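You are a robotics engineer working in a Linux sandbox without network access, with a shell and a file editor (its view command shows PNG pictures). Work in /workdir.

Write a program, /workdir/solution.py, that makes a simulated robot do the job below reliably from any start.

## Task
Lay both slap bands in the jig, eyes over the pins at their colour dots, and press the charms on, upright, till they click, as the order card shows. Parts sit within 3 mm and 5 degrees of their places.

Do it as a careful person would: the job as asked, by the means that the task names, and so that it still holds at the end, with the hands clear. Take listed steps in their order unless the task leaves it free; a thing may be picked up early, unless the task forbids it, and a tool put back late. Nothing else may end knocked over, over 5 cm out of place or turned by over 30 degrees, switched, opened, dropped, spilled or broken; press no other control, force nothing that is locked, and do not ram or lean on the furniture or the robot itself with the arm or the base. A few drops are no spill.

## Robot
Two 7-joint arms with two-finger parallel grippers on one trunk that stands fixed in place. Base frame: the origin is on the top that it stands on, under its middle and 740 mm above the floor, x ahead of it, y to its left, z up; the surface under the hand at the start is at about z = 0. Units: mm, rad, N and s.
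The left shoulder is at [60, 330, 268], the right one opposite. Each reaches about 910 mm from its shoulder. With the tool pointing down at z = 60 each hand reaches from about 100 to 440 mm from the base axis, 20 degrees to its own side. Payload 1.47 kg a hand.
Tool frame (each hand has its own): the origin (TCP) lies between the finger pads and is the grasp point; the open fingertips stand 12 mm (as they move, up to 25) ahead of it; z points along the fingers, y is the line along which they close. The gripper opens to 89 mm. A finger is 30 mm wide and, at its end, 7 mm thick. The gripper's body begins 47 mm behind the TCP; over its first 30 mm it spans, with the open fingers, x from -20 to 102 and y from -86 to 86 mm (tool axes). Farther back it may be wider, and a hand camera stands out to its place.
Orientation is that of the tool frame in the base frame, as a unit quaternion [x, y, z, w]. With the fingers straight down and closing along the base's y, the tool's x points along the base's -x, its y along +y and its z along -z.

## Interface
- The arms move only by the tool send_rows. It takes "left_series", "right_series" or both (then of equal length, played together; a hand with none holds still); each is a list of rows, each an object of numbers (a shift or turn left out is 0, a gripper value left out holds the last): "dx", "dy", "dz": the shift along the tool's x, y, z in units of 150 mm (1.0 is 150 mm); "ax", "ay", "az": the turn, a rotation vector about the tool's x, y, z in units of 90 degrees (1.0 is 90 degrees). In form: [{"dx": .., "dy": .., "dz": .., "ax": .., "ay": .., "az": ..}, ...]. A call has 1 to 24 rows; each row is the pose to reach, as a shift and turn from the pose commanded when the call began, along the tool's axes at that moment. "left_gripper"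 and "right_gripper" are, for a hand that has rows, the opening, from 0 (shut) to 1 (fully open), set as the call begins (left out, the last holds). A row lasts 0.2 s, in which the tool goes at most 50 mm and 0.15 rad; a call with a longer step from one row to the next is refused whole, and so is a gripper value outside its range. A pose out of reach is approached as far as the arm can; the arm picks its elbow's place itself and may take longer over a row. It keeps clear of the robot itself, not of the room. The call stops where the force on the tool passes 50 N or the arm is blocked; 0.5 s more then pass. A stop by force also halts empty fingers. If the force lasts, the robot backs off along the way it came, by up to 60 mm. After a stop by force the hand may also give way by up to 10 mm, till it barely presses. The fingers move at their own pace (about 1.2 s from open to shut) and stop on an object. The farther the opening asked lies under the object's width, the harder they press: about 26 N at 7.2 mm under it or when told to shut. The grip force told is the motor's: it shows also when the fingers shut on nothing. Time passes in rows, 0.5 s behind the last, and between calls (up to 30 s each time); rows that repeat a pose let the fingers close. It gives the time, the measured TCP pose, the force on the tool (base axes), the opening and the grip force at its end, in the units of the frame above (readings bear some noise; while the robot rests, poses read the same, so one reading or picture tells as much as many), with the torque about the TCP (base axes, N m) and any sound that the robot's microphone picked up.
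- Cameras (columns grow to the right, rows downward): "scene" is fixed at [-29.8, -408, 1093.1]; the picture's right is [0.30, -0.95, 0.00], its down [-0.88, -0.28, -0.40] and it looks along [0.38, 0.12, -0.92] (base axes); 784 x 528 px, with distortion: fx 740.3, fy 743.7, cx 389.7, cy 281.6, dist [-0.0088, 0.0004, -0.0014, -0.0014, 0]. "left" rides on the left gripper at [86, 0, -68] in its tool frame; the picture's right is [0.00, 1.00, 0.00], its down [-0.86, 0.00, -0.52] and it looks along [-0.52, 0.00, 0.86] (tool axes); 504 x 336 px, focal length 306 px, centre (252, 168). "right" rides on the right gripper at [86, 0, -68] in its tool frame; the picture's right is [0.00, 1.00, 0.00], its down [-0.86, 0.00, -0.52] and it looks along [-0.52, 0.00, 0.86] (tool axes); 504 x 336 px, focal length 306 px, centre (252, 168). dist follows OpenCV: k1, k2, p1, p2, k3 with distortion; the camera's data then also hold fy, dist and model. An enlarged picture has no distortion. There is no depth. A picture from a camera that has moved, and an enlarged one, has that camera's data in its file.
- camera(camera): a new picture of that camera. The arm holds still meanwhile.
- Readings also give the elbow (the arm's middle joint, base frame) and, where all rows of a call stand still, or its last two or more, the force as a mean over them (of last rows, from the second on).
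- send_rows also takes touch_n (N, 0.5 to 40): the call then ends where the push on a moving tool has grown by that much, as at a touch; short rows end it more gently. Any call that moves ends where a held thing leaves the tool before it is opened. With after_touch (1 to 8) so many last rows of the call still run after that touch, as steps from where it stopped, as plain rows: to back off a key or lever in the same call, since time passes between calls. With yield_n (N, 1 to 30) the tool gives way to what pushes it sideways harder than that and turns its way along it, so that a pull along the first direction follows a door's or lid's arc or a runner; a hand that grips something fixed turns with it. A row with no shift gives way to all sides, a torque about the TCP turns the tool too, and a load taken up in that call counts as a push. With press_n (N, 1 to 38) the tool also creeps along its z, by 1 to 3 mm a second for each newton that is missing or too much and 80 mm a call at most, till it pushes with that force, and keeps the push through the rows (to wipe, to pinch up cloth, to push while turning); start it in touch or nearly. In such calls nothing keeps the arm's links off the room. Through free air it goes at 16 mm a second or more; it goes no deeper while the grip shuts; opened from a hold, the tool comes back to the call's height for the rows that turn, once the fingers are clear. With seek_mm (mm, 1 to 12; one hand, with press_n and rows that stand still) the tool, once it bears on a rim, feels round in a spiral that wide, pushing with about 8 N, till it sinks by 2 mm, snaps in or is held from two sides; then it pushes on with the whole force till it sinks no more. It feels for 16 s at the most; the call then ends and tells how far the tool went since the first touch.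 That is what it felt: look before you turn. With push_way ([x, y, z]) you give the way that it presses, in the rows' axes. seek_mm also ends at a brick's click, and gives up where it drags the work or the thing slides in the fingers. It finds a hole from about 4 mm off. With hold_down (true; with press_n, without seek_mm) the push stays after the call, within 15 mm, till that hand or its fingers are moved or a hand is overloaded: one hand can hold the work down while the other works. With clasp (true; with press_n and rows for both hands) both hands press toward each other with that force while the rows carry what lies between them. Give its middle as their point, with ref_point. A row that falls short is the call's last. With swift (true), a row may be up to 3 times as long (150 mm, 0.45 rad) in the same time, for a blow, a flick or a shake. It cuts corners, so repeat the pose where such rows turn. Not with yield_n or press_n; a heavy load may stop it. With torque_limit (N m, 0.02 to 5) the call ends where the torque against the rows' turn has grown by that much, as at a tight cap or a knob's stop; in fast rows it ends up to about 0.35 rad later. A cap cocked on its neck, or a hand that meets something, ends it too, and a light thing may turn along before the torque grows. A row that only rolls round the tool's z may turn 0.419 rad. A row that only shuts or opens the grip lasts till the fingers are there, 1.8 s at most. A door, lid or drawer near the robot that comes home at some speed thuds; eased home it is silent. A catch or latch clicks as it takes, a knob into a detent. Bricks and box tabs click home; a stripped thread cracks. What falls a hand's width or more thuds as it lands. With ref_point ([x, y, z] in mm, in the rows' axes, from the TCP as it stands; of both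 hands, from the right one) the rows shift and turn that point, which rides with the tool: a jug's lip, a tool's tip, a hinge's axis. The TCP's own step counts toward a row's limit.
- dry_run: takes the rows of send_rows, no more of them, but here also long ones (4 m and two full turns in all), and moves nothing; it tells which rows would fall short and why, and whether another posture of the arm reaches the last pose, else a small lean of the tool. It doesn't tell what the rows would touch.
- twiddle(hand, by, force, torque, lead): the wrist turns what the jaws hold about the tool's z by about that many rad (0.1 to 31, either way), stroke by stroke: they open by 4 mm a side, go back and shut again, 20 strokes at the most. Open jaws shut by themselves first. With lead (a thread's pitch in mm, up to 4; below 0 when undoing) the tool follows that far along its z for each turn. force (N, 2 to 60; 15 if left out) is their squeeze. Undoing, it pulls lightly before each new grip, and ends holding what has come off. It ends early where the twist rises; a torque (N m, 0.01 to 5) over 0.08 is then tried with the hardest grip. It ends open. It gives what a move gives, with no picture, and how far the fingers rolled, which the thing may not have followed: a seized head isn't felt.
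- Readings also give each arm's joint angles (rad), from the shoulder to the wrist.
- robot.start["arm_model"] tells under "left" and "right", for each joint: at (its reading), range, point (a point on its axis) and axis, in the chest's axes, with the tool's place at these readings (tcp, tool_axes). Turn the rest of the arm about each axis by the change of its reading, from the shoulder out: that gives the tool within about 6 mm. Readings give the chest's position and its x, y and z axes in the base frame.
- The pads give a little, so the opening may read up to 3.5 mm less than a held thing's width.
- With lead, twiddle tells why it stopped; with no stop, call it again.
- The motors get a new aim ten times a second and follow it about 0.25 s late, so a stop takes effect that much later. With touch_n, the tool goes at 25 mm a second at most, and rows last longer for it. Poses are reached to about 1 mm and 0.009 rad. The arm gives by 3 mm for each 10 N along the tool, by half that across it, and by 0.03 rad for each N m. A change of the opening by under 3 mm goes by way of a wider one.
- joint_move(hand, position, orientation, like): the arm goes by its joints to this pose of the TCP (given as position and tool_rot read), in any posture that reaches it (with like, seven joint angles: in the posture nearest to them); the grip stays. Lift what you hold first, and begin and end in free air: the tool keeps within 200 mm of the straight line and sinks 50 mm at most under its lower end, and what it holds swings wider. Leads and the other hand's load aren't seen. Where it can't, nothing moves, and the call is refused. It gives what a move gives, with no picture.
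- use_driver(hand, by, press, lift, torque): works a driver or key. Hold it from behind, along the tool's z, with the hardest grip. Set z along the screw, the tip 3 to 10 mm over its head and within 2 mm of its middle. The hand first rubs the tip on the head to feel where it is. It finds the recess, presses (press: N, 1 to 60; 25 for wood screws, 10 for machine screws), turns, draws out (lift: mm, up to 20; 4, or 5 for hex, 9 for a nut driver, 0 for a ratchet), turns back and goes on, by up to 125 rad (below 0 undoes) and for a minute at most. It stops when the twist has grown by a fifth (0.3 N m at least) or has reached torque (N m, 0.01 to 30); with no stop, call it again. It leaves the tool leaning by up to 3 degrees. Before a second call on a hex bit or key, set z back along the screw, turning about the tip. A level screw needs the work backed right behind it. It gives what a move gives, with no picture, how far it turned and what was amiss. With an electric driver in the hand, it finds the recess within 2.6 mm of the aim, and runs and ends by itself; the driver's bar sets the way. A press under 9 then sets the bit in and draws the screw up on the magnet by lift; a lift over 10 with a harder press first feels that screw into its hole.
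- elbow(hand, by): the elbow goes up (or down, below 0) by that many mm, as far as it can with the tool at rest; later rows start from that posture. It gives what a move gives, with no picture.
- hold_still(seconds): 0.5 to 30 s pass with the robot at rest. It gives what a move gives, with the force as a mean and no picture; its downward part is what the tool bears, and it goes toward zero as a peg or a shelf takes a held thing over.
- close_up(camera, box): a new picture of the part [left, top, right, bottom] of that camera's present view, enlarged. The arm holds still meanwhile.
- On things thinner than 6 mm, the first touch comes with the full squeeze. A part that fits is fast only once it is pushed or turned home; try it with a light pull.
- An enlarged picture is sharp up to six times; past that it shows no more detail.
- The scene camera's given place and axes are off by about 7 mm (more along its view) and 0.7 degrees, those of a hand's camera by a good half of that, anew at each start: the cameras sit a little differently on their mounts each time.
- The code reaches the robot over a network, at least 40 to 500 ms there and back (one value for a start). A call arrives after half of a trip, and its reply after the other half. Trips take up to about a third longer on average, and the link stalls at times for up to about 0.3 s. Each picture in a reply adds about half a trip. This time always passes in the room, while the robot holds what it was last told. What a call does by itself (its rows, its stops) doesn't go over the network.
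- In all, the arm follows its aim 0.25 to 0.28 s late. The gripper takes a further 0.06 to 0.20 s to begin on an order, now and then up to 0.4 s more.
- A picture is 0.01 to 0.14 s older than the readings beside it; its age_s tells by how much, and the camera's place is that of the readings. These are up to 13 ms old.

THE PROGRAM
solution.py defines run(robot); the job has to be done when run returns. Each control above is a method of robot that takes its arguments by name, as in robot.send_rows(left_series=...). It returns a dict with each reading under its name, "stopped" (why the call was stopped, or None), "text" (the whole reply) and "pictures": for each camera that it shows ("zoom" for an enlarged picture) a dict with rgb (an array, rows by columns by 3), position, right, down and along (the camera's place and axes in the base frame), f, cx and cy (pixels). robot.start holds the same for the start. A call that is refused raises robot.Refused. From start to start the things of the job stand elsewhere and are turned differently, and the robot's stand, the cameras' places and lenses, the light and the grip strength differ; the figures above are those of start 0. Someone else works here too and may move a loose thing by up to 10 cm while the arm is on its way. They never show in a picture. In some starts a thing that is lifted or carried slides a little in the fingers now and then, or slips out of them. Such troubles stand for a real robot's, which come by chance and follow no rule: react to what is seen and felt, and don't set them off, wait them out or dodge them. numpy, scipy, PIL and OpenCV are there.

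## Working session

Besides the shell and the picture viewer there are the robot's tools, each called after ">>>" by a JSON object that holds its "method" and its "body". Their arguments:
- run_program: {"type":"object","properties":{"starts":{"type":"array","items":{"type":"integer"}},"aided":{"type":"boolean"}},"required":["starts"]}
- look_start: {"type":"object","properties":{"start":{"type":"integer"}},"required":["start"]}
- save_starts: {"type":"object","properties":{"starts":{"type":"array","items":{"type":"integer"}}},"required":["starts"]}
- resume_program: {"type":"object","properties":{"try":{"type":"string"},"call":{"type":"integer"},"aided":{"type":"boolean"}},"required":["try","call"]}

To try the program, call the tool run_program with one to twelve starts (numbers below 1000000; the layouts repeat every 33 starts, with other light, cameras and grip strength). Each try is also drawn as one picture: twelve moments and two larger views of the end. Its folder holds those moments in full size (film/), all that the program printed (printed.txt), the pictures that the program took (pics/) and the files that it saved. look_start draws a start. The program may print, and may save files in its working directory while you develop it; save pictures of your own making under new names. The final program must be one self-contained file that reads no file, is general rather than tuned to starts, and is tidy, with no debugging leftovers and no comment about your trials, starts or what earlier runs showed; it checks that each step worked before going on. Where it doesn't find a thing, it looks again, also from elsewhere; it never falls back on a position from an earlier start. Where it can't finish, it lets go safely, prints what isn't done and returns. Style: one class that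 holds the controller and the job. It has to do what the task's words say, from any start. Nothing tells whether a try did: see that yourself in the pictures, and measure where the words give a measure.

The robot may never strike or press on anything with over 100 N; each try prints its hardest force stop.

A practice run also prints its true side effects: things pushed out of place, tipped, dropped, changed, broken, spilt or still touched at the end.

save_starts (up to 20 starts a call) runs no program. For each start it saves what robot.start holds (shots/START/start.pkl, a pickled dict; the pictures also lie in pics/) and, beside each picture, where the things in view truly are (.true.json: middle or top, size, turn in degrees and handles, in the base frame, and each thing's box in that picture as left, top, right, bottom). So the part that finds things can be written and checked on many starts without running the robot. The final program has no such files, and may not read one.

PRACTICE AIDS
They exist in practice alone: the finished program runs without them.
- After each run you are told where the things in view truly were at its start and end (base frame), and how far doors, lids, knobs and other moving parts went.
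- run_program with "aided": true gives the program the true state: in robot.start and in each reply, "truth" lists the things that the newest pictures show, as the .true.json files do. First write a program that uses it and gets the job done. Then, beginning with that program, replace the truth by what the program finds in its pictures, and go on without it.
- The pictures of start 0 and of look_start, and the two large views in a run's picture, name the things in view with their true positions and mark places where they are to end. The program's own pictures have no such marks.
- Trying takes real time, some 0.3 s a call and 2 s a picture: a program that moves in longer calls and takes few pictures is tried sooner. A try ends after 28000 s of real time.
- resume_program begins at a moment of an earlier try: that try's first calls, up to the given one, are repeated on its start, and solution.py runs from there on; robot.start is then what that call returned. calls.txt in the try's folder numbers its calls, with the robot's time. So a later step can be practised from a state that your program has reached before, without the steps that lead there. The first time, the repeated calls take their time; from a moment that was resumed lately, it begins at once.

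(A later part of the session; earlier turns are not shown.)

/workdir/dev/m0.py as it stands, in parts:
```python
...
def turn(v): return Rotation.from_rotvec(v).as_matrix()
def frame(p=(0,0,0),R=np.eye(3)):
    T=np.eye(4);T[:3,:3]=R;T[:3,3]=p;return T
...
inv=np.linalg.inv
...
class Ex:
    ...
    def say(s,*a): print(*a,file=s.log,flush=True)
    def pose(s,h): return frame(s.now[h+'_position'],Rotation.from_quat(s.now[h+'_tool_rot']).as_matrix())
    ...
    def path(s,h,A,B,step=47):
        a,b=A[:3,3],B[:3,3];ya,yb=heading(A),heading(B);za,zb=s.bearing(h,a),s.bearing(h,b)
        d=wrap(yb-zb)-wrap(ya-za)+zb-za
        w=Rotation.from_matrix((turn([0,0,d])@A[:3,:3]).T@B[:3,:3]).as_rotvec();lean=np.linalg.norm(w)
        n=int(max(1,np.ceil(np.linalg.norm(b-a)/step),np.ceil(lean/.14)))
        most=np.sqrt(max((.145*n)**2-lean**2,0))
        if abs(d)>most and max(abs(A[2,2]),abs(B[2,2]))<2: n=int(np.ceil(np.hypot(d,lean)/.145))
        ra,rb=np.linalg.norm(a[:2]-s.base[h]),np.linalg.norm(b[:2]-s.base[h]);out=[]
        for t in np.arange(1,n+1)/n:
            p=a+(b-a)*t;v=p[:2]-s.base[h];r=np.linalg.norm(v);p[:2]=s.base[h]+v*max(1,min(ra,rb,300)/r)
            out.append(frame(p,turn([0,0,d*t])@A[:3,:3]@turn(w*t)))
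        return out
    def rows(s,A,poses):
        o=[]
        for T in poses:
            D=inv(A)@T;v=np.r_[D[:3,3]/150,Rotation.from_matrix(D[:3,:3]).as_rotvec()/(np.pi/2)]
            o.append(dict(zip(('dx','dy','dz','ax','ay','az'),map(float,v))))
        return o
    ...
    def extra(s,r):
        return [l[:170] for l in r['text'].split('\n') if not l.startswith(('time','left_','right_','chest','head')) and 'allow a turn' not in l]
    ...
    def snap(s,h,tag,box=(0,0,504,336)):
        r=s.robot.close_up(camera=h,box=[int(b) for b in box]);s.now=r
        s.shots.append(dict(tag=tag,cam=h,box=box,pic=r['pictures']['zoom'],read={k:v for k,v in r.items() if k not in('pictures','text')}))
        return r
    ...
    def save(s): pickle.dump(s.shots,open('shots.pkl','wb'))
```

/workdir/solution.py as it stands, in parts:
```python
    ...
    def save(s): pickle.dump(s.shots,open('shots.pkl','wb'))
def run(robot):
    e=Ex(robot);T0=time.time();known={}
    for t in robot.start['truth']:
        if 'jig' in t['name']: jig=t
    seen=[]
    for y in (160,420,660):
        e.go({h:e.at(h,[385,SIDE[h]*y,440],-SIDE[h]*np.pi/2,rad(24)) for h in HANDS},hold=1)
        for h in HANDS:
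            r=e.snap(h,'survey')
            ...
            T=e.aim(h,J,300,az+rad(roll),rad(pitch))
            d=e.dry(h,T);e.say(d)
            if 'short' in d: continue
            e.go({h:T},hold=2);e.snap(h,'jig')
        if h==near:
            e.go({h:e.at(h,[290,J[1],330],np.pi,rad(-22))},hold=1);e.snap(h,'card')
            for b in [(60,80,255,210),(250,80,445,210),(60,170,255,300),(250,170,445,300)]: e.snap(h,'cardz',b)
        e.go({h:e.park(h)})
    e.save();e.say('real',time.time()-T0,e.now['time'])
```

>>> {"method": "run_program", "body": {"starts": [0,4,6,13,16,19,28,34], "aided": true}}

```text
start 0: the program crashed; ended at 9 s after 4 calls; force stops 0; side effects: none; picture: runs/009_start0/film.png
truly, at the start (base frame, mm): band jig middle [260.0, -245.0, 14.0], turned 75.0 degrees; slap band middle [161.0, 47.0, 18.0], turned -62.0 degrees; slap band middle [219.0, -533.0, 18.0], turned -95.0 degrees; heart charm middle [395.0, -645.0, 12.0], turned 155.0 degrees; letter m charm middle [425.0, 218.0, 5.0], turned 164.0 degrees; letter a charm middle [452.0, -532.0, 5.0], turned 85.0 degrees; letter m charm middle [509.0, 39.0, 5.0], turned -138.0 degrees; letter a charm middle [291.0, -609.0, 10.0], turned 85.0 degrees; letter n charm middle [469.0, -144.0, 5.0], turned -148.0 degrees; heart charm middle [392.0, -505.0, 12.0], turned 10.0 degrees; star charm middle [308.0, 62.0, 12.0], turned 27.0 degrees; letter b charm middle [267.0, -713.0, 5.0], turned -75.0 degrees; letter r charm middle [459.0, -58.0, 5.0], turned 96.0 degrees; letter a charm middle [280.0, -535.0, 5.0], turned -83.0 degrees; letter v charm middle [326.0, 102.0, 12.0], turned -64.0 degrees; letter o charm middle [326.0, -498.0, 12.0], turned -45.0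 degrees
truly, at the end (base frame, mm): band jig middle [260.0, -245.0, 14.0], turned 75.0 degrees; slap band middle [161.0, 47.0, 18.0], turned -62.0 degrees; slap band middle [219.0, -533.0, 18.0], turned -95.0 degrees; heart charm middle [395.0, -645.0, 12.0], turned 155.0 degrees; letter m charm middle [425.0, 218.0, 5.0], turned 164.0 degrees; letter a charm middle [452.0, -532.0, 5.0], turned 85.0 degrees; letter m charm middle [509.0, 39.0, 5.0], turned -138.0 degrees; letter a charm middle [291.0, -609.0, 10.0], turned 85.0 degrees; letter n charm middle [469.0, -144.0, 5.0], turned -148.0 degrees; heart charm middle [392.0, -505.0, 12.0], turned 10.0 degrees; star charm middle [308.0, 62.0, 12.0], turned 27.0 degrees; letter b charm middle [267.0, -713.0, 5.0], turned -75.0 degrees; letter r charm middle [459.0, -58.0, 5.0], turned 96.0 degrees; letter a charm middle [280.0, -535.0, 5.0], turned -83.0 degrees; letter v charm middle [326.0, 102.0, 12.0], turned -64.0 degrees; letter o charm middle [326.0, -498.0, 12.0], turned -45.0 degrees
Traceback (most recent call last):
  File "solution.py", line 79, in run
    e.go({h:e.at(h,[385,SIDE[h]*y,440],-SIDE[h]*np.pi/2,rad(24)) for h in HANDS},hold=1)
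    ~~~~^^^^^^^^^^^^^^^^^^^^^^^^^^^^^^^^^^^^^^^^^^^^^^^^^^^^^^^^^^^^^^^^^^^^^^^^^^^^^^^^
  File "solution.py", line 43, in go
    P={h:s.path(h,s.pose(h),T,step) for h,T in goals.items()};n=max(map(len,P.values()))+hold
                  ~~~~~~^^^
  File "solution.py", line 22, in pose
    def pose(s,h): return frame(s.now[h+'_position'],Rotation.from_quat(s.now[h+'_tool_rot']).as_matrix())
                                ~~~~~^^^^^^^^^^^^^^^
KeyError: 'left_position'

start 4: the program crashed; ended at 9 s after 4 calls; force stops 0; side effects: none; picture: runs/009_start4/film.png
truly, at the start (base frame, mm): band jig middle [303.0, -150.0, 14.0], turned -90.0 degrees; slap band middle [112.0, 40.0, 18.0], turned -74.0 degrees; slap band middle [161.0, -449.0, 18.0], turned -93.0 degrees; heart charm middle [444.0, -547.0, 10.0], turned -55.0 degrees; letter a charm middle [428.0, -496.0, 12.0], turned 64.0 degrees; letter m charm middle [454.0, 135.0, 5.0], turned 56.0 degrees; letter a charm middle [321.0, -522.0, 10.0], turned 131.0 degrees; letter n charm middle [471.0, -125.0, 5.0], turned 22.0 degrees; heart charm middle [445.0, -405.0, 9.0], turned -92.0 degrees; star charm middle [322.0, 146.0, 12.0], turned -56.0 degrees; letter r charm middle [405.0, 174.0, 12.0], turned -96.0 degrees; letter a charm middle [354.0, -456.0, 12.0], turned -68.0 degrees; letter v charm middle [353.0, 200.0, 12.0], turned -156.0 degrees; letter o charm middle [285.0, -340.0, 5.0], turned 156.0 degrees; star charm middle [332.0, 33.0, 12.0], turned -134.0 degrees; order card middle [600.0, -135.0, 133.0], turned -91.0 degrees
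truly, at the end (base frame, mm): band jig middle [303.0, -150.0, 14.0], turned -90.0 degrees; slap band middle [112.0, 40.0, 18.0], turned -74.0 degrees; slap band middle [161.0, -449.0, 18.0], turned -93.0 degrees; heart charm middle [444.0, -547.0, 10.0], turned -55.0 degrees; letter a charm middle [428.0, -496.0, 12.0], turned 64.0 degrees; letter m charm middle [454.0, 135.0, 5.0], turned 56.0 degrees; letter a charm middle [321.0, -522.0, 10.0], turned 131.0 degrees; letter n charm middle [471.0, -125.0, 5.0], turned 22.0 degrees; heart charm middle [445.0, -405.0, 9.0], turned -92.0 degrees; star charm middle [322.0, 146.0, 12.0], turned -56.0 degrees; letter b charm middle [265.0, -613.0, 5.0], turned 92.0 degrees; letter r charm middle [405.0, 174.0, 12.0], turned -96.0 degrees; letter a charm middle [354.0, -456.0, 12.0], turned -68.0 degrees; letter v charm middle [353.0, 200.0, 12.0], turned -156.0 degrees; letter o charm middle [285.0, -340.0, 5.0], turned 156.0 degrees; star charm middle [332.0, 33.0, 12.0], turned -134.0 degrees
Traceback (most recent call last):
  File "solution.py", line 79, in run
    e.go({h:e.at(h,[385,SIDE[h]*y,440],-SIDE[h]*np.pi/2,rad(24)) for h in HANDS},hold=1)
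    ~~~~^^^^^^^^^^^^^^^^^^^^^^^^^^^^^^^^^^^^^^^^^^^^^^^^^^^^^^^^^^^^^^^^^^^^^^^^^^^^^^^^
  File "solution.py", line 43, in go
    P={h:s.path(h,s.pose(h),T,step) for h,T in goals.items()};n=max(map(len,P.values()))+hold
                  ~~~~~~^^^
  File "solution.py", line 22, in pose
    def pose(s,h): return frame(s.now[h+'_position'],Rotation.from_quat(s.now[h+'_tool_rot']).as_matrix())
                                ~~~~~^^^^^^^^^^^^^^^
KeyError: 'left_position'

start 6: the program crashed; ended at 9 s after 4 calls; force stops 0; side effects: none; picture: runs/009_start6/film.png
truly, at the start (base frame, mm): band jig middle [340.0, 250.0, 14.0], turned 180.0 degrees; slap band middle [184.0, 514.0, 18.0], turned -73.0 degrees; heart charm middle [383.0, -243.0, 5.0], turned -124.0 degrees; letter m charm middle [398.0, 589.0, 12.0], turned 34.0 degrees; letter a charm middle [518.0, -84.0, 5.0], turned -60.0 degrees; letter m charm middle [514.0, 597.0, 5.0], turned 31.0 degrees; letter a charm middle [291.0, -108.0, 10.0], turned -43.0 degrees; letter n charm middle [481.0, 378.0, 5.0], turned 173.0 degrees; heart charm middle [379.0, 1.0, 12.0], turned -56.0 degrees; star charm middle [320.0, 439.0, 12.0], turned -63.0 degrees; letter b charm middle [326.0, -152.0, 12.0], turned -129.0 degrees; letter r charm middle [458.0, 460.0, 5.0], turned 80.0 degrees; letter a charm middle [310.0, -50.0, 12.0], turned -30.0 degrees; letter v charm middle [307.0, 500.0, 12.0], turned -53.0 degrees; letter o charm middle [291.0, -3.0, 10.0], turned -81.0 degrees; star charm middle [309.0, 393.0, 12.0], turned 65.0 degrees
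truly, at the end (base frame, mm): band jig middle [340.0, 250.0, 14.0], turned 180.0 degrees; slap band middle [184.0, 514.0, 18.0], turned -73.0 degrees; slap band middle [112.0, 1.0, 18.0], turned -88.0 degrees; heart charm middle [383.0, -243.0, 5.0], turned -124.0 degrees; letter m charm middle [398.0, 589.0, 12.0], turned 34.0 degrees; letter a charm middle [518.0, -84.0, 5.0], turned -60.0 degrees; letter m charm middle [514.0, 597.0, 5.0], turned 31.0 degrees; letter a charm middle [291.0, -108.0, 10.0], turned -43.0 degrees; letter n charm middle [481.0, 378.0, 5.0], turned 173.0 degrees; heart charm middle [379.0, 1.0, 12.0], turned -56.0 degrees; star charm middle [320.0, 439.0, 12.0], turned -63.0 degrees; letter b charm middle [326.0, -152.0, 12.0], turned -129.0 degrees; letter r charm middle [458.0, 460.0, 5.0], turned 80.0 degrees; letter a charm middle [310.0, -50.0, 12.0], turned -30.0 degrees; letter v charm middle [307.0, 500.0, 12.0], turned -53.0 degrees; letter o charm middle [291.0, -3.0, 10.0], turned -81.0 degrees
Traceback (most recent call last):
  File "solution.py", line 79, in run
    e.go({h:e.at(h,[385,SIDE[h]*y,440],-SIDE[h]*np.pi/2,rad(24)) for h in HANDS},hold=1)
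    ~~~~^^^^^^^^^^^^^^^^^^^^^^^^^^^^^^^^^^^^^^^^^^^^^^^^^^^^^^^^^^^^^^^^^^^^^^^^^^^^^^^^
  File "solution.py", line 43, in go
    P={h:s.path(h,s.pose(h),T,step) for h,T in goals.items()};n=max(map(len,P.values()))+hold
                  ~~~~~~^^^
  File "solution.py", line 22, in pose
    def pose(s,h): return frame(s.now[h+'_position'],Rotation.from_quat(s.now[h+'_tool_rot']).as_matrix())
                                ~~~~~^^^^^^^^^^^^^^^
KeyError: 'left_position'

start 13: the program crashed; ended at 9 s after 4 calls; force stops 0; side effects: none; picture: runs/009_start13/film.png
truly, at the start (base frame, mm): band jig middle [289.0, 278.0, 14.0], turned 173.0 degrees; slap band middle [153.0, 518.0, 18.0], turned -81.0 degrees; slap band middle [110.0, 2.0, 18.0], turned -74.0 degrees; heart charm middle [406.0, -197.0, 10.0], turned 48.0 degrees; letter m charm middle [483.0, 743.0, 5.0], turned 173.0 degrees; letter a charm middle [476.0, -92.0, 5.0], turned -149.0 degrees; letter m charm middle [493.0, 521.0, 5.0], turned -30.0 degrees; letter a charm middle [282.0, -104.0, 10.0], turned 131.0 degrees; letter n charm middle [454.0, 464.0, 5.0], turned -63.0 degrees; heart charm middle [400.0, -21.0, 12.0], turned 90.0 degrees; star charm middle [349.0, 546.0, 12.0], turned 86.0 degrees; letter b charm middle [296.0, -204.0, 10.0], turned -87.0 degrees; letter r charm middle [445.0, 508.0, 5.0], turned 159.0 degrees; letter a charm middle [316.0, -75.0, 12.0], turned -67.0 degrees; letter v charm middle [291.0, 733.0, 5.0], turned 144.0 degrees; letter o charm middle [349.0, -28.0, 12.0], turned 145.0 degrees
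truly, at the end (base frame, mm): band jig middle [289.0, 278.0, 14.0], turned 173.0 degrees; slap band middle [153.0, 518.0, 18.0], turned -81.0 degrees; slap band middle [110.0, 2.0, 18.0], turned -74.0 degrees; heart charm middle [406.0, -197.0, 10.0], turned 48.0 degrees; letter m charm middle [483.0, 743.0, 5.0], turned 173.0 degrees; letter a charm middle [476.0, -92.0, 5.0], turned -149.0 degrees; letter m charm middle [493.0, 521.0, 5.0], turned -30.0 degrees; letter a charm middle [282.0, -104.0, 10.0], turned 131.0 degrees; letter n charm middle [454.0, 464.0, 5.0], turned -63.0 degrees; heart charm middle [400.0, -21.0, 12.0], turned 90.0 degrees; star charm middle [349.0, 546.0, 12.0], turned 86.0 degrees; letter b charm middle [296.0, -204.0, 10.0], turned -87.0 degrees; letter r charm middle [445.0, 508.0, 5.0], turned 159.0 degrees; letter a charm middle [316.0, -75.0, 12.0], turned -67.0 degrees; letter v charm middle [291.0, 733.0, 5.0], turned 144.0 degrees; letter o charm middle [349.0, -28.0, 12.0], turned 145.0 degrees
Traceback (most recent call last):
  File "solution.py", line 79, in run
    e.go({h:e.at(h,[385,SIDE[h]*y,440],-SIDE[h]*np.pi/2,rad(24)) for h in HANDS},hold=1)
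    ~~~~^^^^^^^^^^^^^^^^^^^^^^^^^^^^^^^^^^^^^^^^^^^^^^^^^^^^^^^^^^^^^^^^^^^^^^^^^^^^^^^^
  File "solution.py", line 43, in go
    P={h:s.path(h,s.pose(h),T,step) for h,T in goals.items()};n=max(map(len,P.values()))+hold
                  ~~~~~~^^^
  File "solution.py", line 22, in pose
    def pose(s,h): return frame(s.now[h+'_position'],Rotation.from_quat(s.now[h+'_tool_rot']).as_matrix())
                                ~~~~~^^^^^^^^^^^^^^^
KeyError: 'left_position'

start 16: the program crashed; ended at 9 s after 4 calls; force stops 0; side effects: none; picture: runs/009_start16/film.png
truly, at the start (base frame, mm): band jig middle [283.0, 221.0, 14.0], turned 7.0 degrees; slap band middle [222.0, 488.0, 18.0], turned -93.0 degrees; slap band middle [195.0, -53.0, 18.0], turned -90.0 degrees; heart charm middle [489.0, -222.0, 5.0], turned -105.0 degrees; letter m charm middle [470.0, 630.0, 5.0], turned 98.0 degrees; letter a charm middle [466.0, -63.0, 5.0], turned 106.0 degrees; letter m charm middle [509.0, 530.0, 5.0], turned 149.0 degrees; letter a charm middle [290.0, -119.0, 9.0], turned 5.0 degrees; letter n charm middle [408.0, 453.0, 12.0], turned 71.0 degrees; heart charm middle [514.0, 0.0, 5.0], turned 172.0 degrees; star charm middle [315.0, 563.0, 12.0], turned -55.0 degrees; letter b charm middle [273.0, -277.0, 5.0], turned 106.0 degrees; letter r charm middle [370.0, 568.0, 12.0], turned -40.0 degrees; letter a charm middle [325.0, -50.0, 12.0], turned -68.0 degrees; letter v charm middle [281.0, 573.0, 10.0], turned -132.0 degrees; letter o charm middle [290.0, 5.0, 9.0], turned 120.0 degrees
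truly, at the end (base frame, mm): band jig middle [283.0, 221.0, 14.0], turned 7.0 degrees; slap band middle [222.0, 488.0, 18.0], turned -93.0 degrees; slap band middle [195.0, -53.0, 18.0], turned -90.0 degrees; heart charm middle [489.0, -222.0, 5.0], turned -105.0 degrees; letter m charm middle [470.0, 630.0, 5.0], turned 98.0 degrees; letter a charm middle [466.0, -63.0, 5.0], turned 106.0 degrees; letter m charm middle [509.0, 530.0, 5.0], turned 149.0 degrees; letter a charm middle [290.0, -119.0, 9.0], turned 5.0 degrees; letter n charm middle [408.0, 453.0, 12.0], turned 71.0 degrees; heart charm middle [514.0, 0.0, 5.0], turned 172.0 degrees; star charm middle [315.0, 563.0, 12.0], turned -55.0 degrees; letter b charm middle [273.0, -277.0, 5.0], turned 106.0 degrees; letter r charm middle [370.0, 568.0, 12.0], turned -40.0 degrees; letter a charm middle [325.0, -50.0, 12.0], turned -68.0 degrees; letter v charm middle [281.0, 573.0, 10.0], turned -132.0 degrees; letter o charm middle [290.0, 5.0, 9.0], turned 120.0 degrees
Traceback (most recent call last):
  File "solution.py", line 79, in run
    e.go({h:e.at(h,[385,SIDE[h]*y,440],-SIDE[h]*np.pi/2,rad(24)) for h in HANDS},hold=1)
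    ~~~~^^^^^^^^^^^^^^^^^^^^^^^^^^^^^^^^^^^^^^^^^^^^^^^^^^^^^^^^^^^^^^^^^^^^^^^^^^^^^^^^
  File "solution.py", line 43, in go
    P={h:s.path(h,s.pose(h),T,step) for h,T in goals.items()};n=max(map(len,P.values()))+hold
                  ~~~~~~^^^
  File "solution.py", line 22, in pose
    def pose(s,h): return frame(s.now[h+'_position'],Rotation.from_quat(s.now[h+'_tool_rot']).as_matrix())
                                ~~~~~^^^^^^^^^^^^^^^
KeyError: 'left_position'

start 19: the program crashed; ended at 5 s after 3 calls; force stops 0; side effects: none; picture: runs/009_start19/film.png
truly, at the start (base frame, mm): band jig middle [307.0, -114.0, 14.0], turned -178.0 degrees; slap band middle [236.0, 296.0, 18.0], turned -85.0 degrees; slap band middle [200.0, -369.0, 18.0], turned -101.0 degrees; heart charm middle [525.0, -443.0, 5.0], turned 136.0 degrees; letter m charm middle [420.0, 426.0, 5.0], turned -152.0 degrees; letter a charm middle [366.0, -422.0, 12.0], turned 6.0 degrees; letter m charm middle [441.0, 329.0, 5.0], turned -23.0 degrees; letter a charm middle [291.0, -423.0, 12.0], turned 50.0 degrees; letter n charm middle [335.0, 28.0, 5.0], turned -39.0 degrees; heart charm middle [395.0, -313.0, 12.0], turned -69.0 degrees; star charm middle [329.0, 239.0, 12.0], turned -44.0 degrees; letter b charm middle [391.0, -554.0, 5.0], turned 93.0 degrees; letter r charm middle [523.0, 244.0, 5.0], turned 5.0 degrees; letter a charm middle [331.0, -351.0, 12.0], turned -81.0 degrees; letter v charm middle [296.0, 323.0, 12.0], turned 174.0 degrees; letter o charm middle [343.0, -300.0, 12.0], turned -58.0 degrees
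truly, at the end (base frame, mm): band jig middle [307.0, -114.0, 14.0], turned -178.0 degrees; slap band middle [236.0, 296.0, 18.0], turned -85.0 degrees; slap band middle [200.0, -369.0, 18.0], turned -101.0 degrees; heart charm middle [525.0, -443.0, 5.0], turned 136.0 degrees; letter m charm middle [420.0, 426.0, 5.0], turned -152.0 degrees; letter a charm middle [366.0, -422.0, 12.0], turned 6.0 degrees; letter m charm middle [441.0, 329.0, 5.0], turned -23.0 degrees; letter a charm middle [291.0, -423.0, 12.0], turned 50.0 degrees; letter n charm middle [335.0, 28.0, 5.0], turned -39.0 degrees; heart charm middle [395.0, -313.0, 12.0], turned -69.0 degrees; star charm middle [329.0, 239.0, 12.0], turned -44.0 degrees; letter b charm middle [391.0, -554.0, 5.0], turned 93.0 degrees; letter r charm middle [523.0, 244.0, 5.0], turned 5.0 degrees; letter a charm middle [331.0, -351.0, 12.0], turned -81.0 degrees; letter v charm middle [296.0, 323.0, 12.0], turned 174.0 degrees; letter o charm middle [343.0, -300.0, 12.0], turned -58.0 degrees
Traceback (most recent call last):
  File "solution.py", line 79, in run
    e.go({h:e.at(h,[385,SIDE[h]*y,440],-SIDE[h]*np.pi/2,rad(24)) for h in HANDS},hold=1)
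    ~~~~^^^^^^^^^^^^^^^^^^^^^^^^^^^^^^^^^^^^^^^^^^^^^^^^^^^^^^^^^^^^^^^^^^^^^^^^^^^^^^^^
  File "solution.py", line 43, in go
    P={h:s.path(h,s.pose(h),T,step) for h,T in goals.items()};n=max(map(len,P.values()))+hold
                  ~~~~~~^^^
  File "solution.py", line 22, in pose
    def pose(s,h): return frame(s.now[h+'_position'],Rotation.from_quat(s.now[h+'_tool_rot']).as_matrix())
                                ~~~~~^^^^^^^^^^^^^^^
KeyError: 'left_position'

start 28: the program crashed; ended at 9 s after 4 calls; force stops 0; side effects: none; picture: runs/009_start28/film.png
truly, at the start (base frame, mm): band jig middle [330.0, -233.0, 14.0], turned 145.0 degrees; slap band middle [121.0, -74.0, 18.0], turned -85.0 degrees; slap band middle [171.0, -566.0, 18.0], turned -59.0 degrees; heart charm middle [373.0, -690.0, 5.0], turned 4.0 degrees; letter m charm middle [292.0, 224.0, 5.0], turned -158.0 degrees; letter a charm middle [420.0, -568.0, 9.0], turned -140.0 degrees; letter m charm middle [570.0, -6.0, 5.0], turned 100.0 degrees; letter a charm middle [316.0, -603.0, 12.0], turned 140.0 degrees; letter n charm middle [467.0, -13.0, 5.0], turned -93.0 degrees; heart charm middle [423.0, -467.0, 10.0], turned -2.0 degrees; star charm middle [291.0, 50.0, 10.0], turned 42.0 degrees; letter b charm middle [297.0, -714.0, 5.0], turned 94.0 degrees; letter r charm middle [380.0, 50.0, 12.0], turned -44.0 degrees; letter a charm middle [297.0, -528.0, 10.0], turned 122.0 degrees; letter v charm middle [363.0, 156.0, 12.0], turned -52.0 degrees; letter o charm middle [312.0, -474.0, 12.0], turned 32.0 degrees
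truly, at the end (base frame, mm): band jig middle [330.0, -233.0, 14.0], turned 145.0 degrees; slap band middle [121.0, -74.0, 18.0], turned -85.0 degrees; slap band middle [171.0, -566.0, 18.0], turned -59.0 degrees; heart charm middle [373.0, -690.0, 5.0], turned 4.0 degrees; letter m charm middle [292.0, 224.0, 5.0], turned -158.0 degrees; letter a charm middle [420.0, -568.0, 9.0], turned -140.0 degrees; letter m charm middle [570.0, -6.0, 5.0], turned 100.0 degrees; letter a charm middle [316.0, -603.0, 12.0], turned 140.0 degrees; letter n charm middle [467.0, -13.0, 5.0], turned -93.0 degrees; heart charm middle [423.0, -467.0, 10.0], turned -2.0 degrees; star charm middle [291.0, 50.0, 10.0], turned 42.0 degrees; letter b charm middle [297.0, -714.0, 5.0], turned 94.0 degrees; letter r charm middle [380.0, 50.0, 12.0], turned -44.0 degrees; letter a charm middle [297.0, -528.0, 10.0], turned 122.0 degrees; letter v charm middle [363.0, 156.0, 12.0], turned -52.0 degrees; letter o charm middle [312.0, -474.0, 12.0], turned 32.0 degrees
Traceback (most recent call last):
  File "solution.py", line 79, in run
    e.go({h:e.at(h,[385,SIDE[h]*y,440],-SIDE[h]*np.pi/2,rad(24)) for h in HANDS},hold=1)
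    ~~~~^^^^^^^^^^^^^^^^^^^^^^^^^^^^^^^^^^^^^^^^^^^^^^^^^^^^^^^^^^^^^^^^^^^^^^^^^^^^^^^^
  File "solution.py", line 43, in go
    P={h:s.path(h,s.pose(h),T,step) for h,T in goals.items()};n=max(map(len,P.values()))+hold
                  ~~~~~~^^^
  File "solution.py", line 22, in pose
    def pose(s,h): return frame(s.now[h+'_position'],Rotation.from_quat(s.now[h+'_tool_rot']).as_matrix())
                                ~~~~~^^^^^^^^^^^^^^^
KeyError: 'left_position'

start 34: the program crashed; ended at 9 s after 4 calls; force stops 0; side effects: none; picture: runs/009_start34/film.png
truly, at the start (base frame, mm): band jig middle [279.0, -133.0, 14.0], turned -173.0 degrees; slap band middle [215.0, 153.0, 18.0], turned -69.0 degrees; slap band middle [182.0, -408.0, 18.0], turned -83.0 degrees; heart charm middle [483.0, -634.0, 5.0], turned 14.0 degrees; letter m charm middle [437.0, 268.0, 5.0], turned -10.0 degrees; letter a charm middle [400.0, -567.0, 12.0], turned 117.0 degrees; letter m charm middle [410.0, 322.0, 5.0], turned -43.0 degrees; letter a charm middle [351.0, -511.0, 12.0], turned -63.0 degrees; letter n charm middle [485.0, 44.0, 5.0], turned 161.0 degrees; heart charm middle [408.0, -406.0, 12.0], turned -74.0 degrees; star charm middle [312.0, 160.0, 12.0], turned -179.0 degrees; letter b charm middle [235.0, -608.0, 5.0], turned -163.0 degrees; letter r charm middle [601.0, 89.0, 5.0], turned 8.0 degrees; letter a charm middle [342.0, -461.0, 12.0], turned -59.0 degrees; letter v charm middle [359.0, 254.0, 12.0], turned -86.0 degrees; letter o charm middle [352.0, -407.0, 12.0], turned -57.0 degrees
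truly, at the end (base frame, mm): band jig middle [279.0, -133.0, 14.0], turned -173.0 degrees; slap band middle [215.0, 153.0, 18.0], turned -69.0 degrees; slap band middle [182.0, -408.0, 18.0], turned -83.0 degrees; heart charm middle [483.0, -634.0, 5.0], turned 14.0 degrees; letter m charm middle [437.0, 268.0, 5.0], turned -10.0 degrees; letter a charm middle [400.0, -567.0, 12.0], turned 117.0 degrees; letter a charm middle [351.0, -511.0, 12.0], turned -63.0 degrees; letter n charm middle [485.0, 44.0, 5.0], turned 161.0 degrees; heart charm middle [408.0, -406.0, 12.0], turned -74.0 degrees; letter b charm middle [235.0, -608.0, 5.0], turned -163.0 degrees; letter r charm middle [601.0, 89.0, 5.0], turned 8.0 degrees; letter a charm middle [342.0, -461.0, 12.0], turned -59.0 degrees; letter o charm middle [352.0, -407.0, 12.0], turned -57.0 degrees; order card middle [571.0, -214.0, 133.0], turned -90.0 degrees; beading board middle [353.0, 150.0, 4.0], turned -90.0 degrees; letter e charm middle [381.0, -352.0, 12.0], turned -45.0 degrees
Traceback (most recent call last):
  File "solution.py", line 79, in run
    e.go({h:e.at(h,[385,SIDE[h]*y,440],-SIDE[h]*np.pi/2,rad(24)) for h in HANDS},hold=1)
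    ~~~~^^^^^^^^^^^^^^^^^^^^^^^^^^^^^^^^^^^^^^^^^^^^^^^^^^^^^^^^^^^^^^^^^^^^^^^^^^^^^^^^
  File "solution.py", line 43, in go
    P={h:s.path(h,s.pose(h),T,step) for h,T in goals.items()};n=max(map(len,P.values()))+hold
                  ~~~~~~^^^
  File "solution.py", line 22, in pose
    def pose(s,h): return frame(s.now[h+'_position'],Rotation.from_quat(s.now[h+'_tool_rot']).as_matrix())
                                ~~~~~^^^^^^^^^^^^^^^
KeyError: 'left_position'
```

```bash
cd /workdir; sed -i "s/box=\[int(b) for b in box\]);s.now=r$/box=[int(b) for b in box])/; s/read={k:v for k,v in r.items() if k not in('pictures','text')}/read={k:v for k,v in s.now.items() if k not in('pictures','text')}/" dev/m0.py solution.py
cat > dev/mock0.py <<'E'
import pickle,json,sys,numpy as np,runpy,os
from scipy.spatial.transform import Rotation as Rot
class R:
    class Refused(Exception): pass
    def __init__(s,i):
        s.start=pickle.load(open(f'/workdir/shots/{i}/start.pkl','rb'));s.start['truth']=json.load(open(f'/workdir/shots/{i}/pics/000_scene.true.json'))['things'];s.now=dict(s.start)
    def send_rows(s,**k):
        s.now=dict(s.now);n=0
        for h in('left','right'):
            if h+'_series' in k:
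                V=np.array([[r.get(x,0) for x in('dx','dy','dz','ax','ay','az')] for r in k[h+'_series']]);n=len(V);assert n<=24
                P=np.vstack([np.zeros(3),V[:,:3]*150]);Q=Rot.from_rotvec(np.vstack([np.zeros(3),V[:,3:]*np.pi/2]))
                d=np.linalg.norm(np.diff(P,axis=0),axis=1);w=(Q[:-1].inv()*Q[1:]).as_rotvec()
                assert d.max()<=50,d
                assert all(np.linalg.norm(x)<=.15 or (dd<1e-6 and np.linalg.norm(x[:2])<1e-6 and abs(x[2])<.419) for x,dd in zip(w,d)),w
                R0=Rot.from_quat(s.now[h+'_tool_rot']);s.now[h+'_position']=list(np.round(s.now[h+'_position']+R0.apply(P[-1]),1));s.now[h+'_tool_rot']=list((R0*Q[-1]).as_quat())
        s.now['time']+=.2*n+.6;return s.now
    def hold_still(s,**k): return s.now
    def dry_run(s,**k): return dict(text='ok')
    def close_up(s,camera,box): return dict(pictures=dict(zoom=s.start['pictures'][camera]),truth=s.start['truth'])
os.chdir('/tmp');runpy.run_path('/workdir/solution.py')['run'](R(int(sys.argv[1])))
E
for i in 0 4 6 13; do python3 dev/mock0.py $i; tail -1 /tmp/log.txt; done
```

```text
ok
ok
ok
okTraceback (most recent call last):
  File "/workdir/dev/mock0.py", line 21, in <module>
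    os.chdir('/tmp');runpy.run_path('/workdir/solution.py')['run'](R(int(sys.argv[1])))
                     ~~~~~~~~~~~~~~~~~~~~~~~~~~~~~~~~~~~~~~~~~~~~~^^^^^^^^^^^^^^^^^^^^^
  File "/workdir/solution.py", line 100, in run
    e.go({h:T},hold=2);e.snap(h,'jig')
    ~~~~^^^^^^^^^^^^^^
  File "/workdir/solution.py", line 48, in go
    s.now=s.robot.send_rows(**a,**k);A={h:P[h][i:i+20][-1] for h in P}
          ~~~~~~~~~~~~~~~~~^^^^^^^^^
  File "/workdir/dev/mock0.py", line 14, in send_rows
    assert d.max()<=50,d
           ^^^^^^^^^^^
AssertionError: [ 41.9407209   41.9407209   19.07731755  18.54951858  25.57976023
  37.10188417  56.52261155  87.53382797 122.55255043 128.74607775
  97.93827457  63.97079567  41.55811473  28.23826593  20.19914028
  15.23905184  41.9407209   41.9407209   41.9407209   41.9407209 ]
Traceback (most recent call last):
  File "/workdir/dev/mock0.py", line 21, in <module>
    os.chdir('/tmp');runpy.run_path('/workdir/solution.py')['run'](R(int(sys.argv[1])))
                     ~~~~~~~~~~~~~~~~~~~~~~~~~~~~~~~~~~~~~~~~~~~~~^^^^^^^^^^^^^^^^^^^^^
  File "/workdir/solution.py", line 100, in run
    e.go({h:T},hold=2);e.snap(h,'jig')
    ~~~~^^^^^^^^^^^^^^
  File "/workdir/solution.py", line 48, in go
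    s.now=s.robot.send_rows(**a,**k);A={h:P[h][i:i+20][-1] for h in P}
          ~~~~~~~~~~~~~~~~~^^^^^^^^^
  File "/workdir/dev/mock0.py", line 14, in send_rows
    assert d.max()<=50,d
           ^^^^^^^^^^^
AssertionError: [38.37098503 38.37098503 25.85142544 18.70191185 24.36188465 32.69029779
 44.9840071  62.32128751 82.86636485 97.34860826 94.20664881 76.29471442
 56.19518424 40.51050969 29.64665123 22.30256359 17.28499984 35.46090116
 38.37098503 38.37098503]
Traceback (most recent call last):
  File "/workdir/dev/mock0.py", line 21, in <module>
    os.chdir('/tmp');runpy.run_path('/workdir/solution.py')['run'](R(int(sys.argv[1])))
                     ~~~~~~~~~~~~~~~~~~~~~~~~~~~~~~~~~~~~~~~~~~~~~^^^^^^^^^^^^^^^^^^^^^
  File "/workdir/solution.py", line 100, in run
    e.go({h:T},hold=2);e.snap(h,'jig')
    ~~~~^^^^^^^^^^^^^^
  File "/workdir/solution.py", line 48, in go
    s.now=s.robot.send_rows(**a,**k);A={h:P[h][i:i+20][-1] for h in P}
          ~~~~~~~~~~~~~~~~~^^^^^^^^^
  File "/workdir/dev/mock0.py", line 14, in send_rows
    assert d.max()<=50,d
           ^^^^^^^^^^^
AssertionError: [42.14526802 42.14526802 28.13880795 27.6938361  36.12024421 47.51145588
 61.58965302 75.40598456 82.6077609  78.42851643 65.75650381 51.28705214
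 39.03032951 29.81080368 24.38322546 42.14526802 42.14526802 42.14526802
 42.14526802 42.14526802]
Traceback (most recent call last):
  File "/workdir/dev/mock0.py", line 21, in <module>
    os.chdir('/tmp');runpy.run_path('/workdir/solution.py')['run'](R(int(sys.argv[1])))
                     ~~~~~~~~~~~~~~~~~~~~~~~~~~~~~~~~~~~~~~~~~~~~~^^^^^^^^^^^^^^^^^^^^^
  File "/workdir/solution.py", line 100, in run
    e.go({h:T},hold=2);e.snap(h,'jig')
    ~~~~^^^^^^^^^^^^^^
  File "/workdir/solution.py", line 48, in go
    s.now=s.robot.send_rows(**a,**k);A={h:P[h][i:i+20][-1] for h in P}
          ~~~~~~~~~~~~~~~~~^^^^^^^^^
  File "/workdir/dev/mock0.py", line 14, in send_rows
    assert d.max()<=50,d
           ^^^^^^^^^^^
AssertionError: [42.97452701 42.97452701 24.38381119 25.8318247  34.75315124 47.78959605
 65.66304909 85.42647436 96.85589358 90.51602804 71.95356075 52.86592511
 38.31654244 28.25300413 21.52394423 42.97452701 42.97452701 42.97452701
 42.97452701 42.97452701]
```

```bash
cd /workdir; python3 - <<'E'
s=open('dev/m0.py').read()
a=s.index("        n=int(max(1,np.ceil(np.linalg.norm(b-a)/step)");b=s.index("    def rows(")
s=s[:a]+'''        P=np.linspace(a,b,60);v=P[:,:2]-s.base[h];r=np.linalg.norm(v,axis=1)
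        P[:,:2]=s.base[h]+v*np.maximum(1,min(r[0],r[-1],300)/r)[:,None]
        L=np.r_[0,np.cumsum(np.linalg.norm(np.diff(P,axis=0),axis=1))]
        n=int(max(1,np.ceil(L[-1]/step),np.ceil((abs(d)+lean)/.145)))
        return [frame([np.interp(t*L[-1],L,c) for c in P.T],turn([0,0,d*t])@A[:3,:3]@turn(w*t)) for t in np.arange(1,n+1)/n]
'''+s[b:]
open('dev/m0.py','w').write(s)
t=open('solution.py').read();t=t[t.index('def run('):]
t=t.replace("    e.save();","""    A=e.pose('left');B=A@frame([30,0,0],turn([.01,.02,.1]))
    try:
        e.now=robot.send_rows(left_series=e.rows(A,[B]+[B@frame(R=turn([0,0,-.41*i])) for i in range(1,9)]));e.say('roll ok',e.extra(e.now),e.now['left_joint angles'],e.now['time'])
    except robot.Refused as x: e.say('refused',x)
    e.save();""")
open('solution.py','w').write(s+t)
E
sed -i 's/<.419) for x,dd in zip(w,d)),w/<.419) for x,dd in zip(w,d)),w/' dev/mock0.py; for i in 0 4 6 13; do python3 dev/mock0.py $i; tail -1 /tmp/log.txt; done
```

```text
real 0.2844839096069336 70.0
real 0.24322009086608887 69.0
real 0.22432184219360352 77.60000000000001
real 0.25152015686035156 77.80000000000001
```

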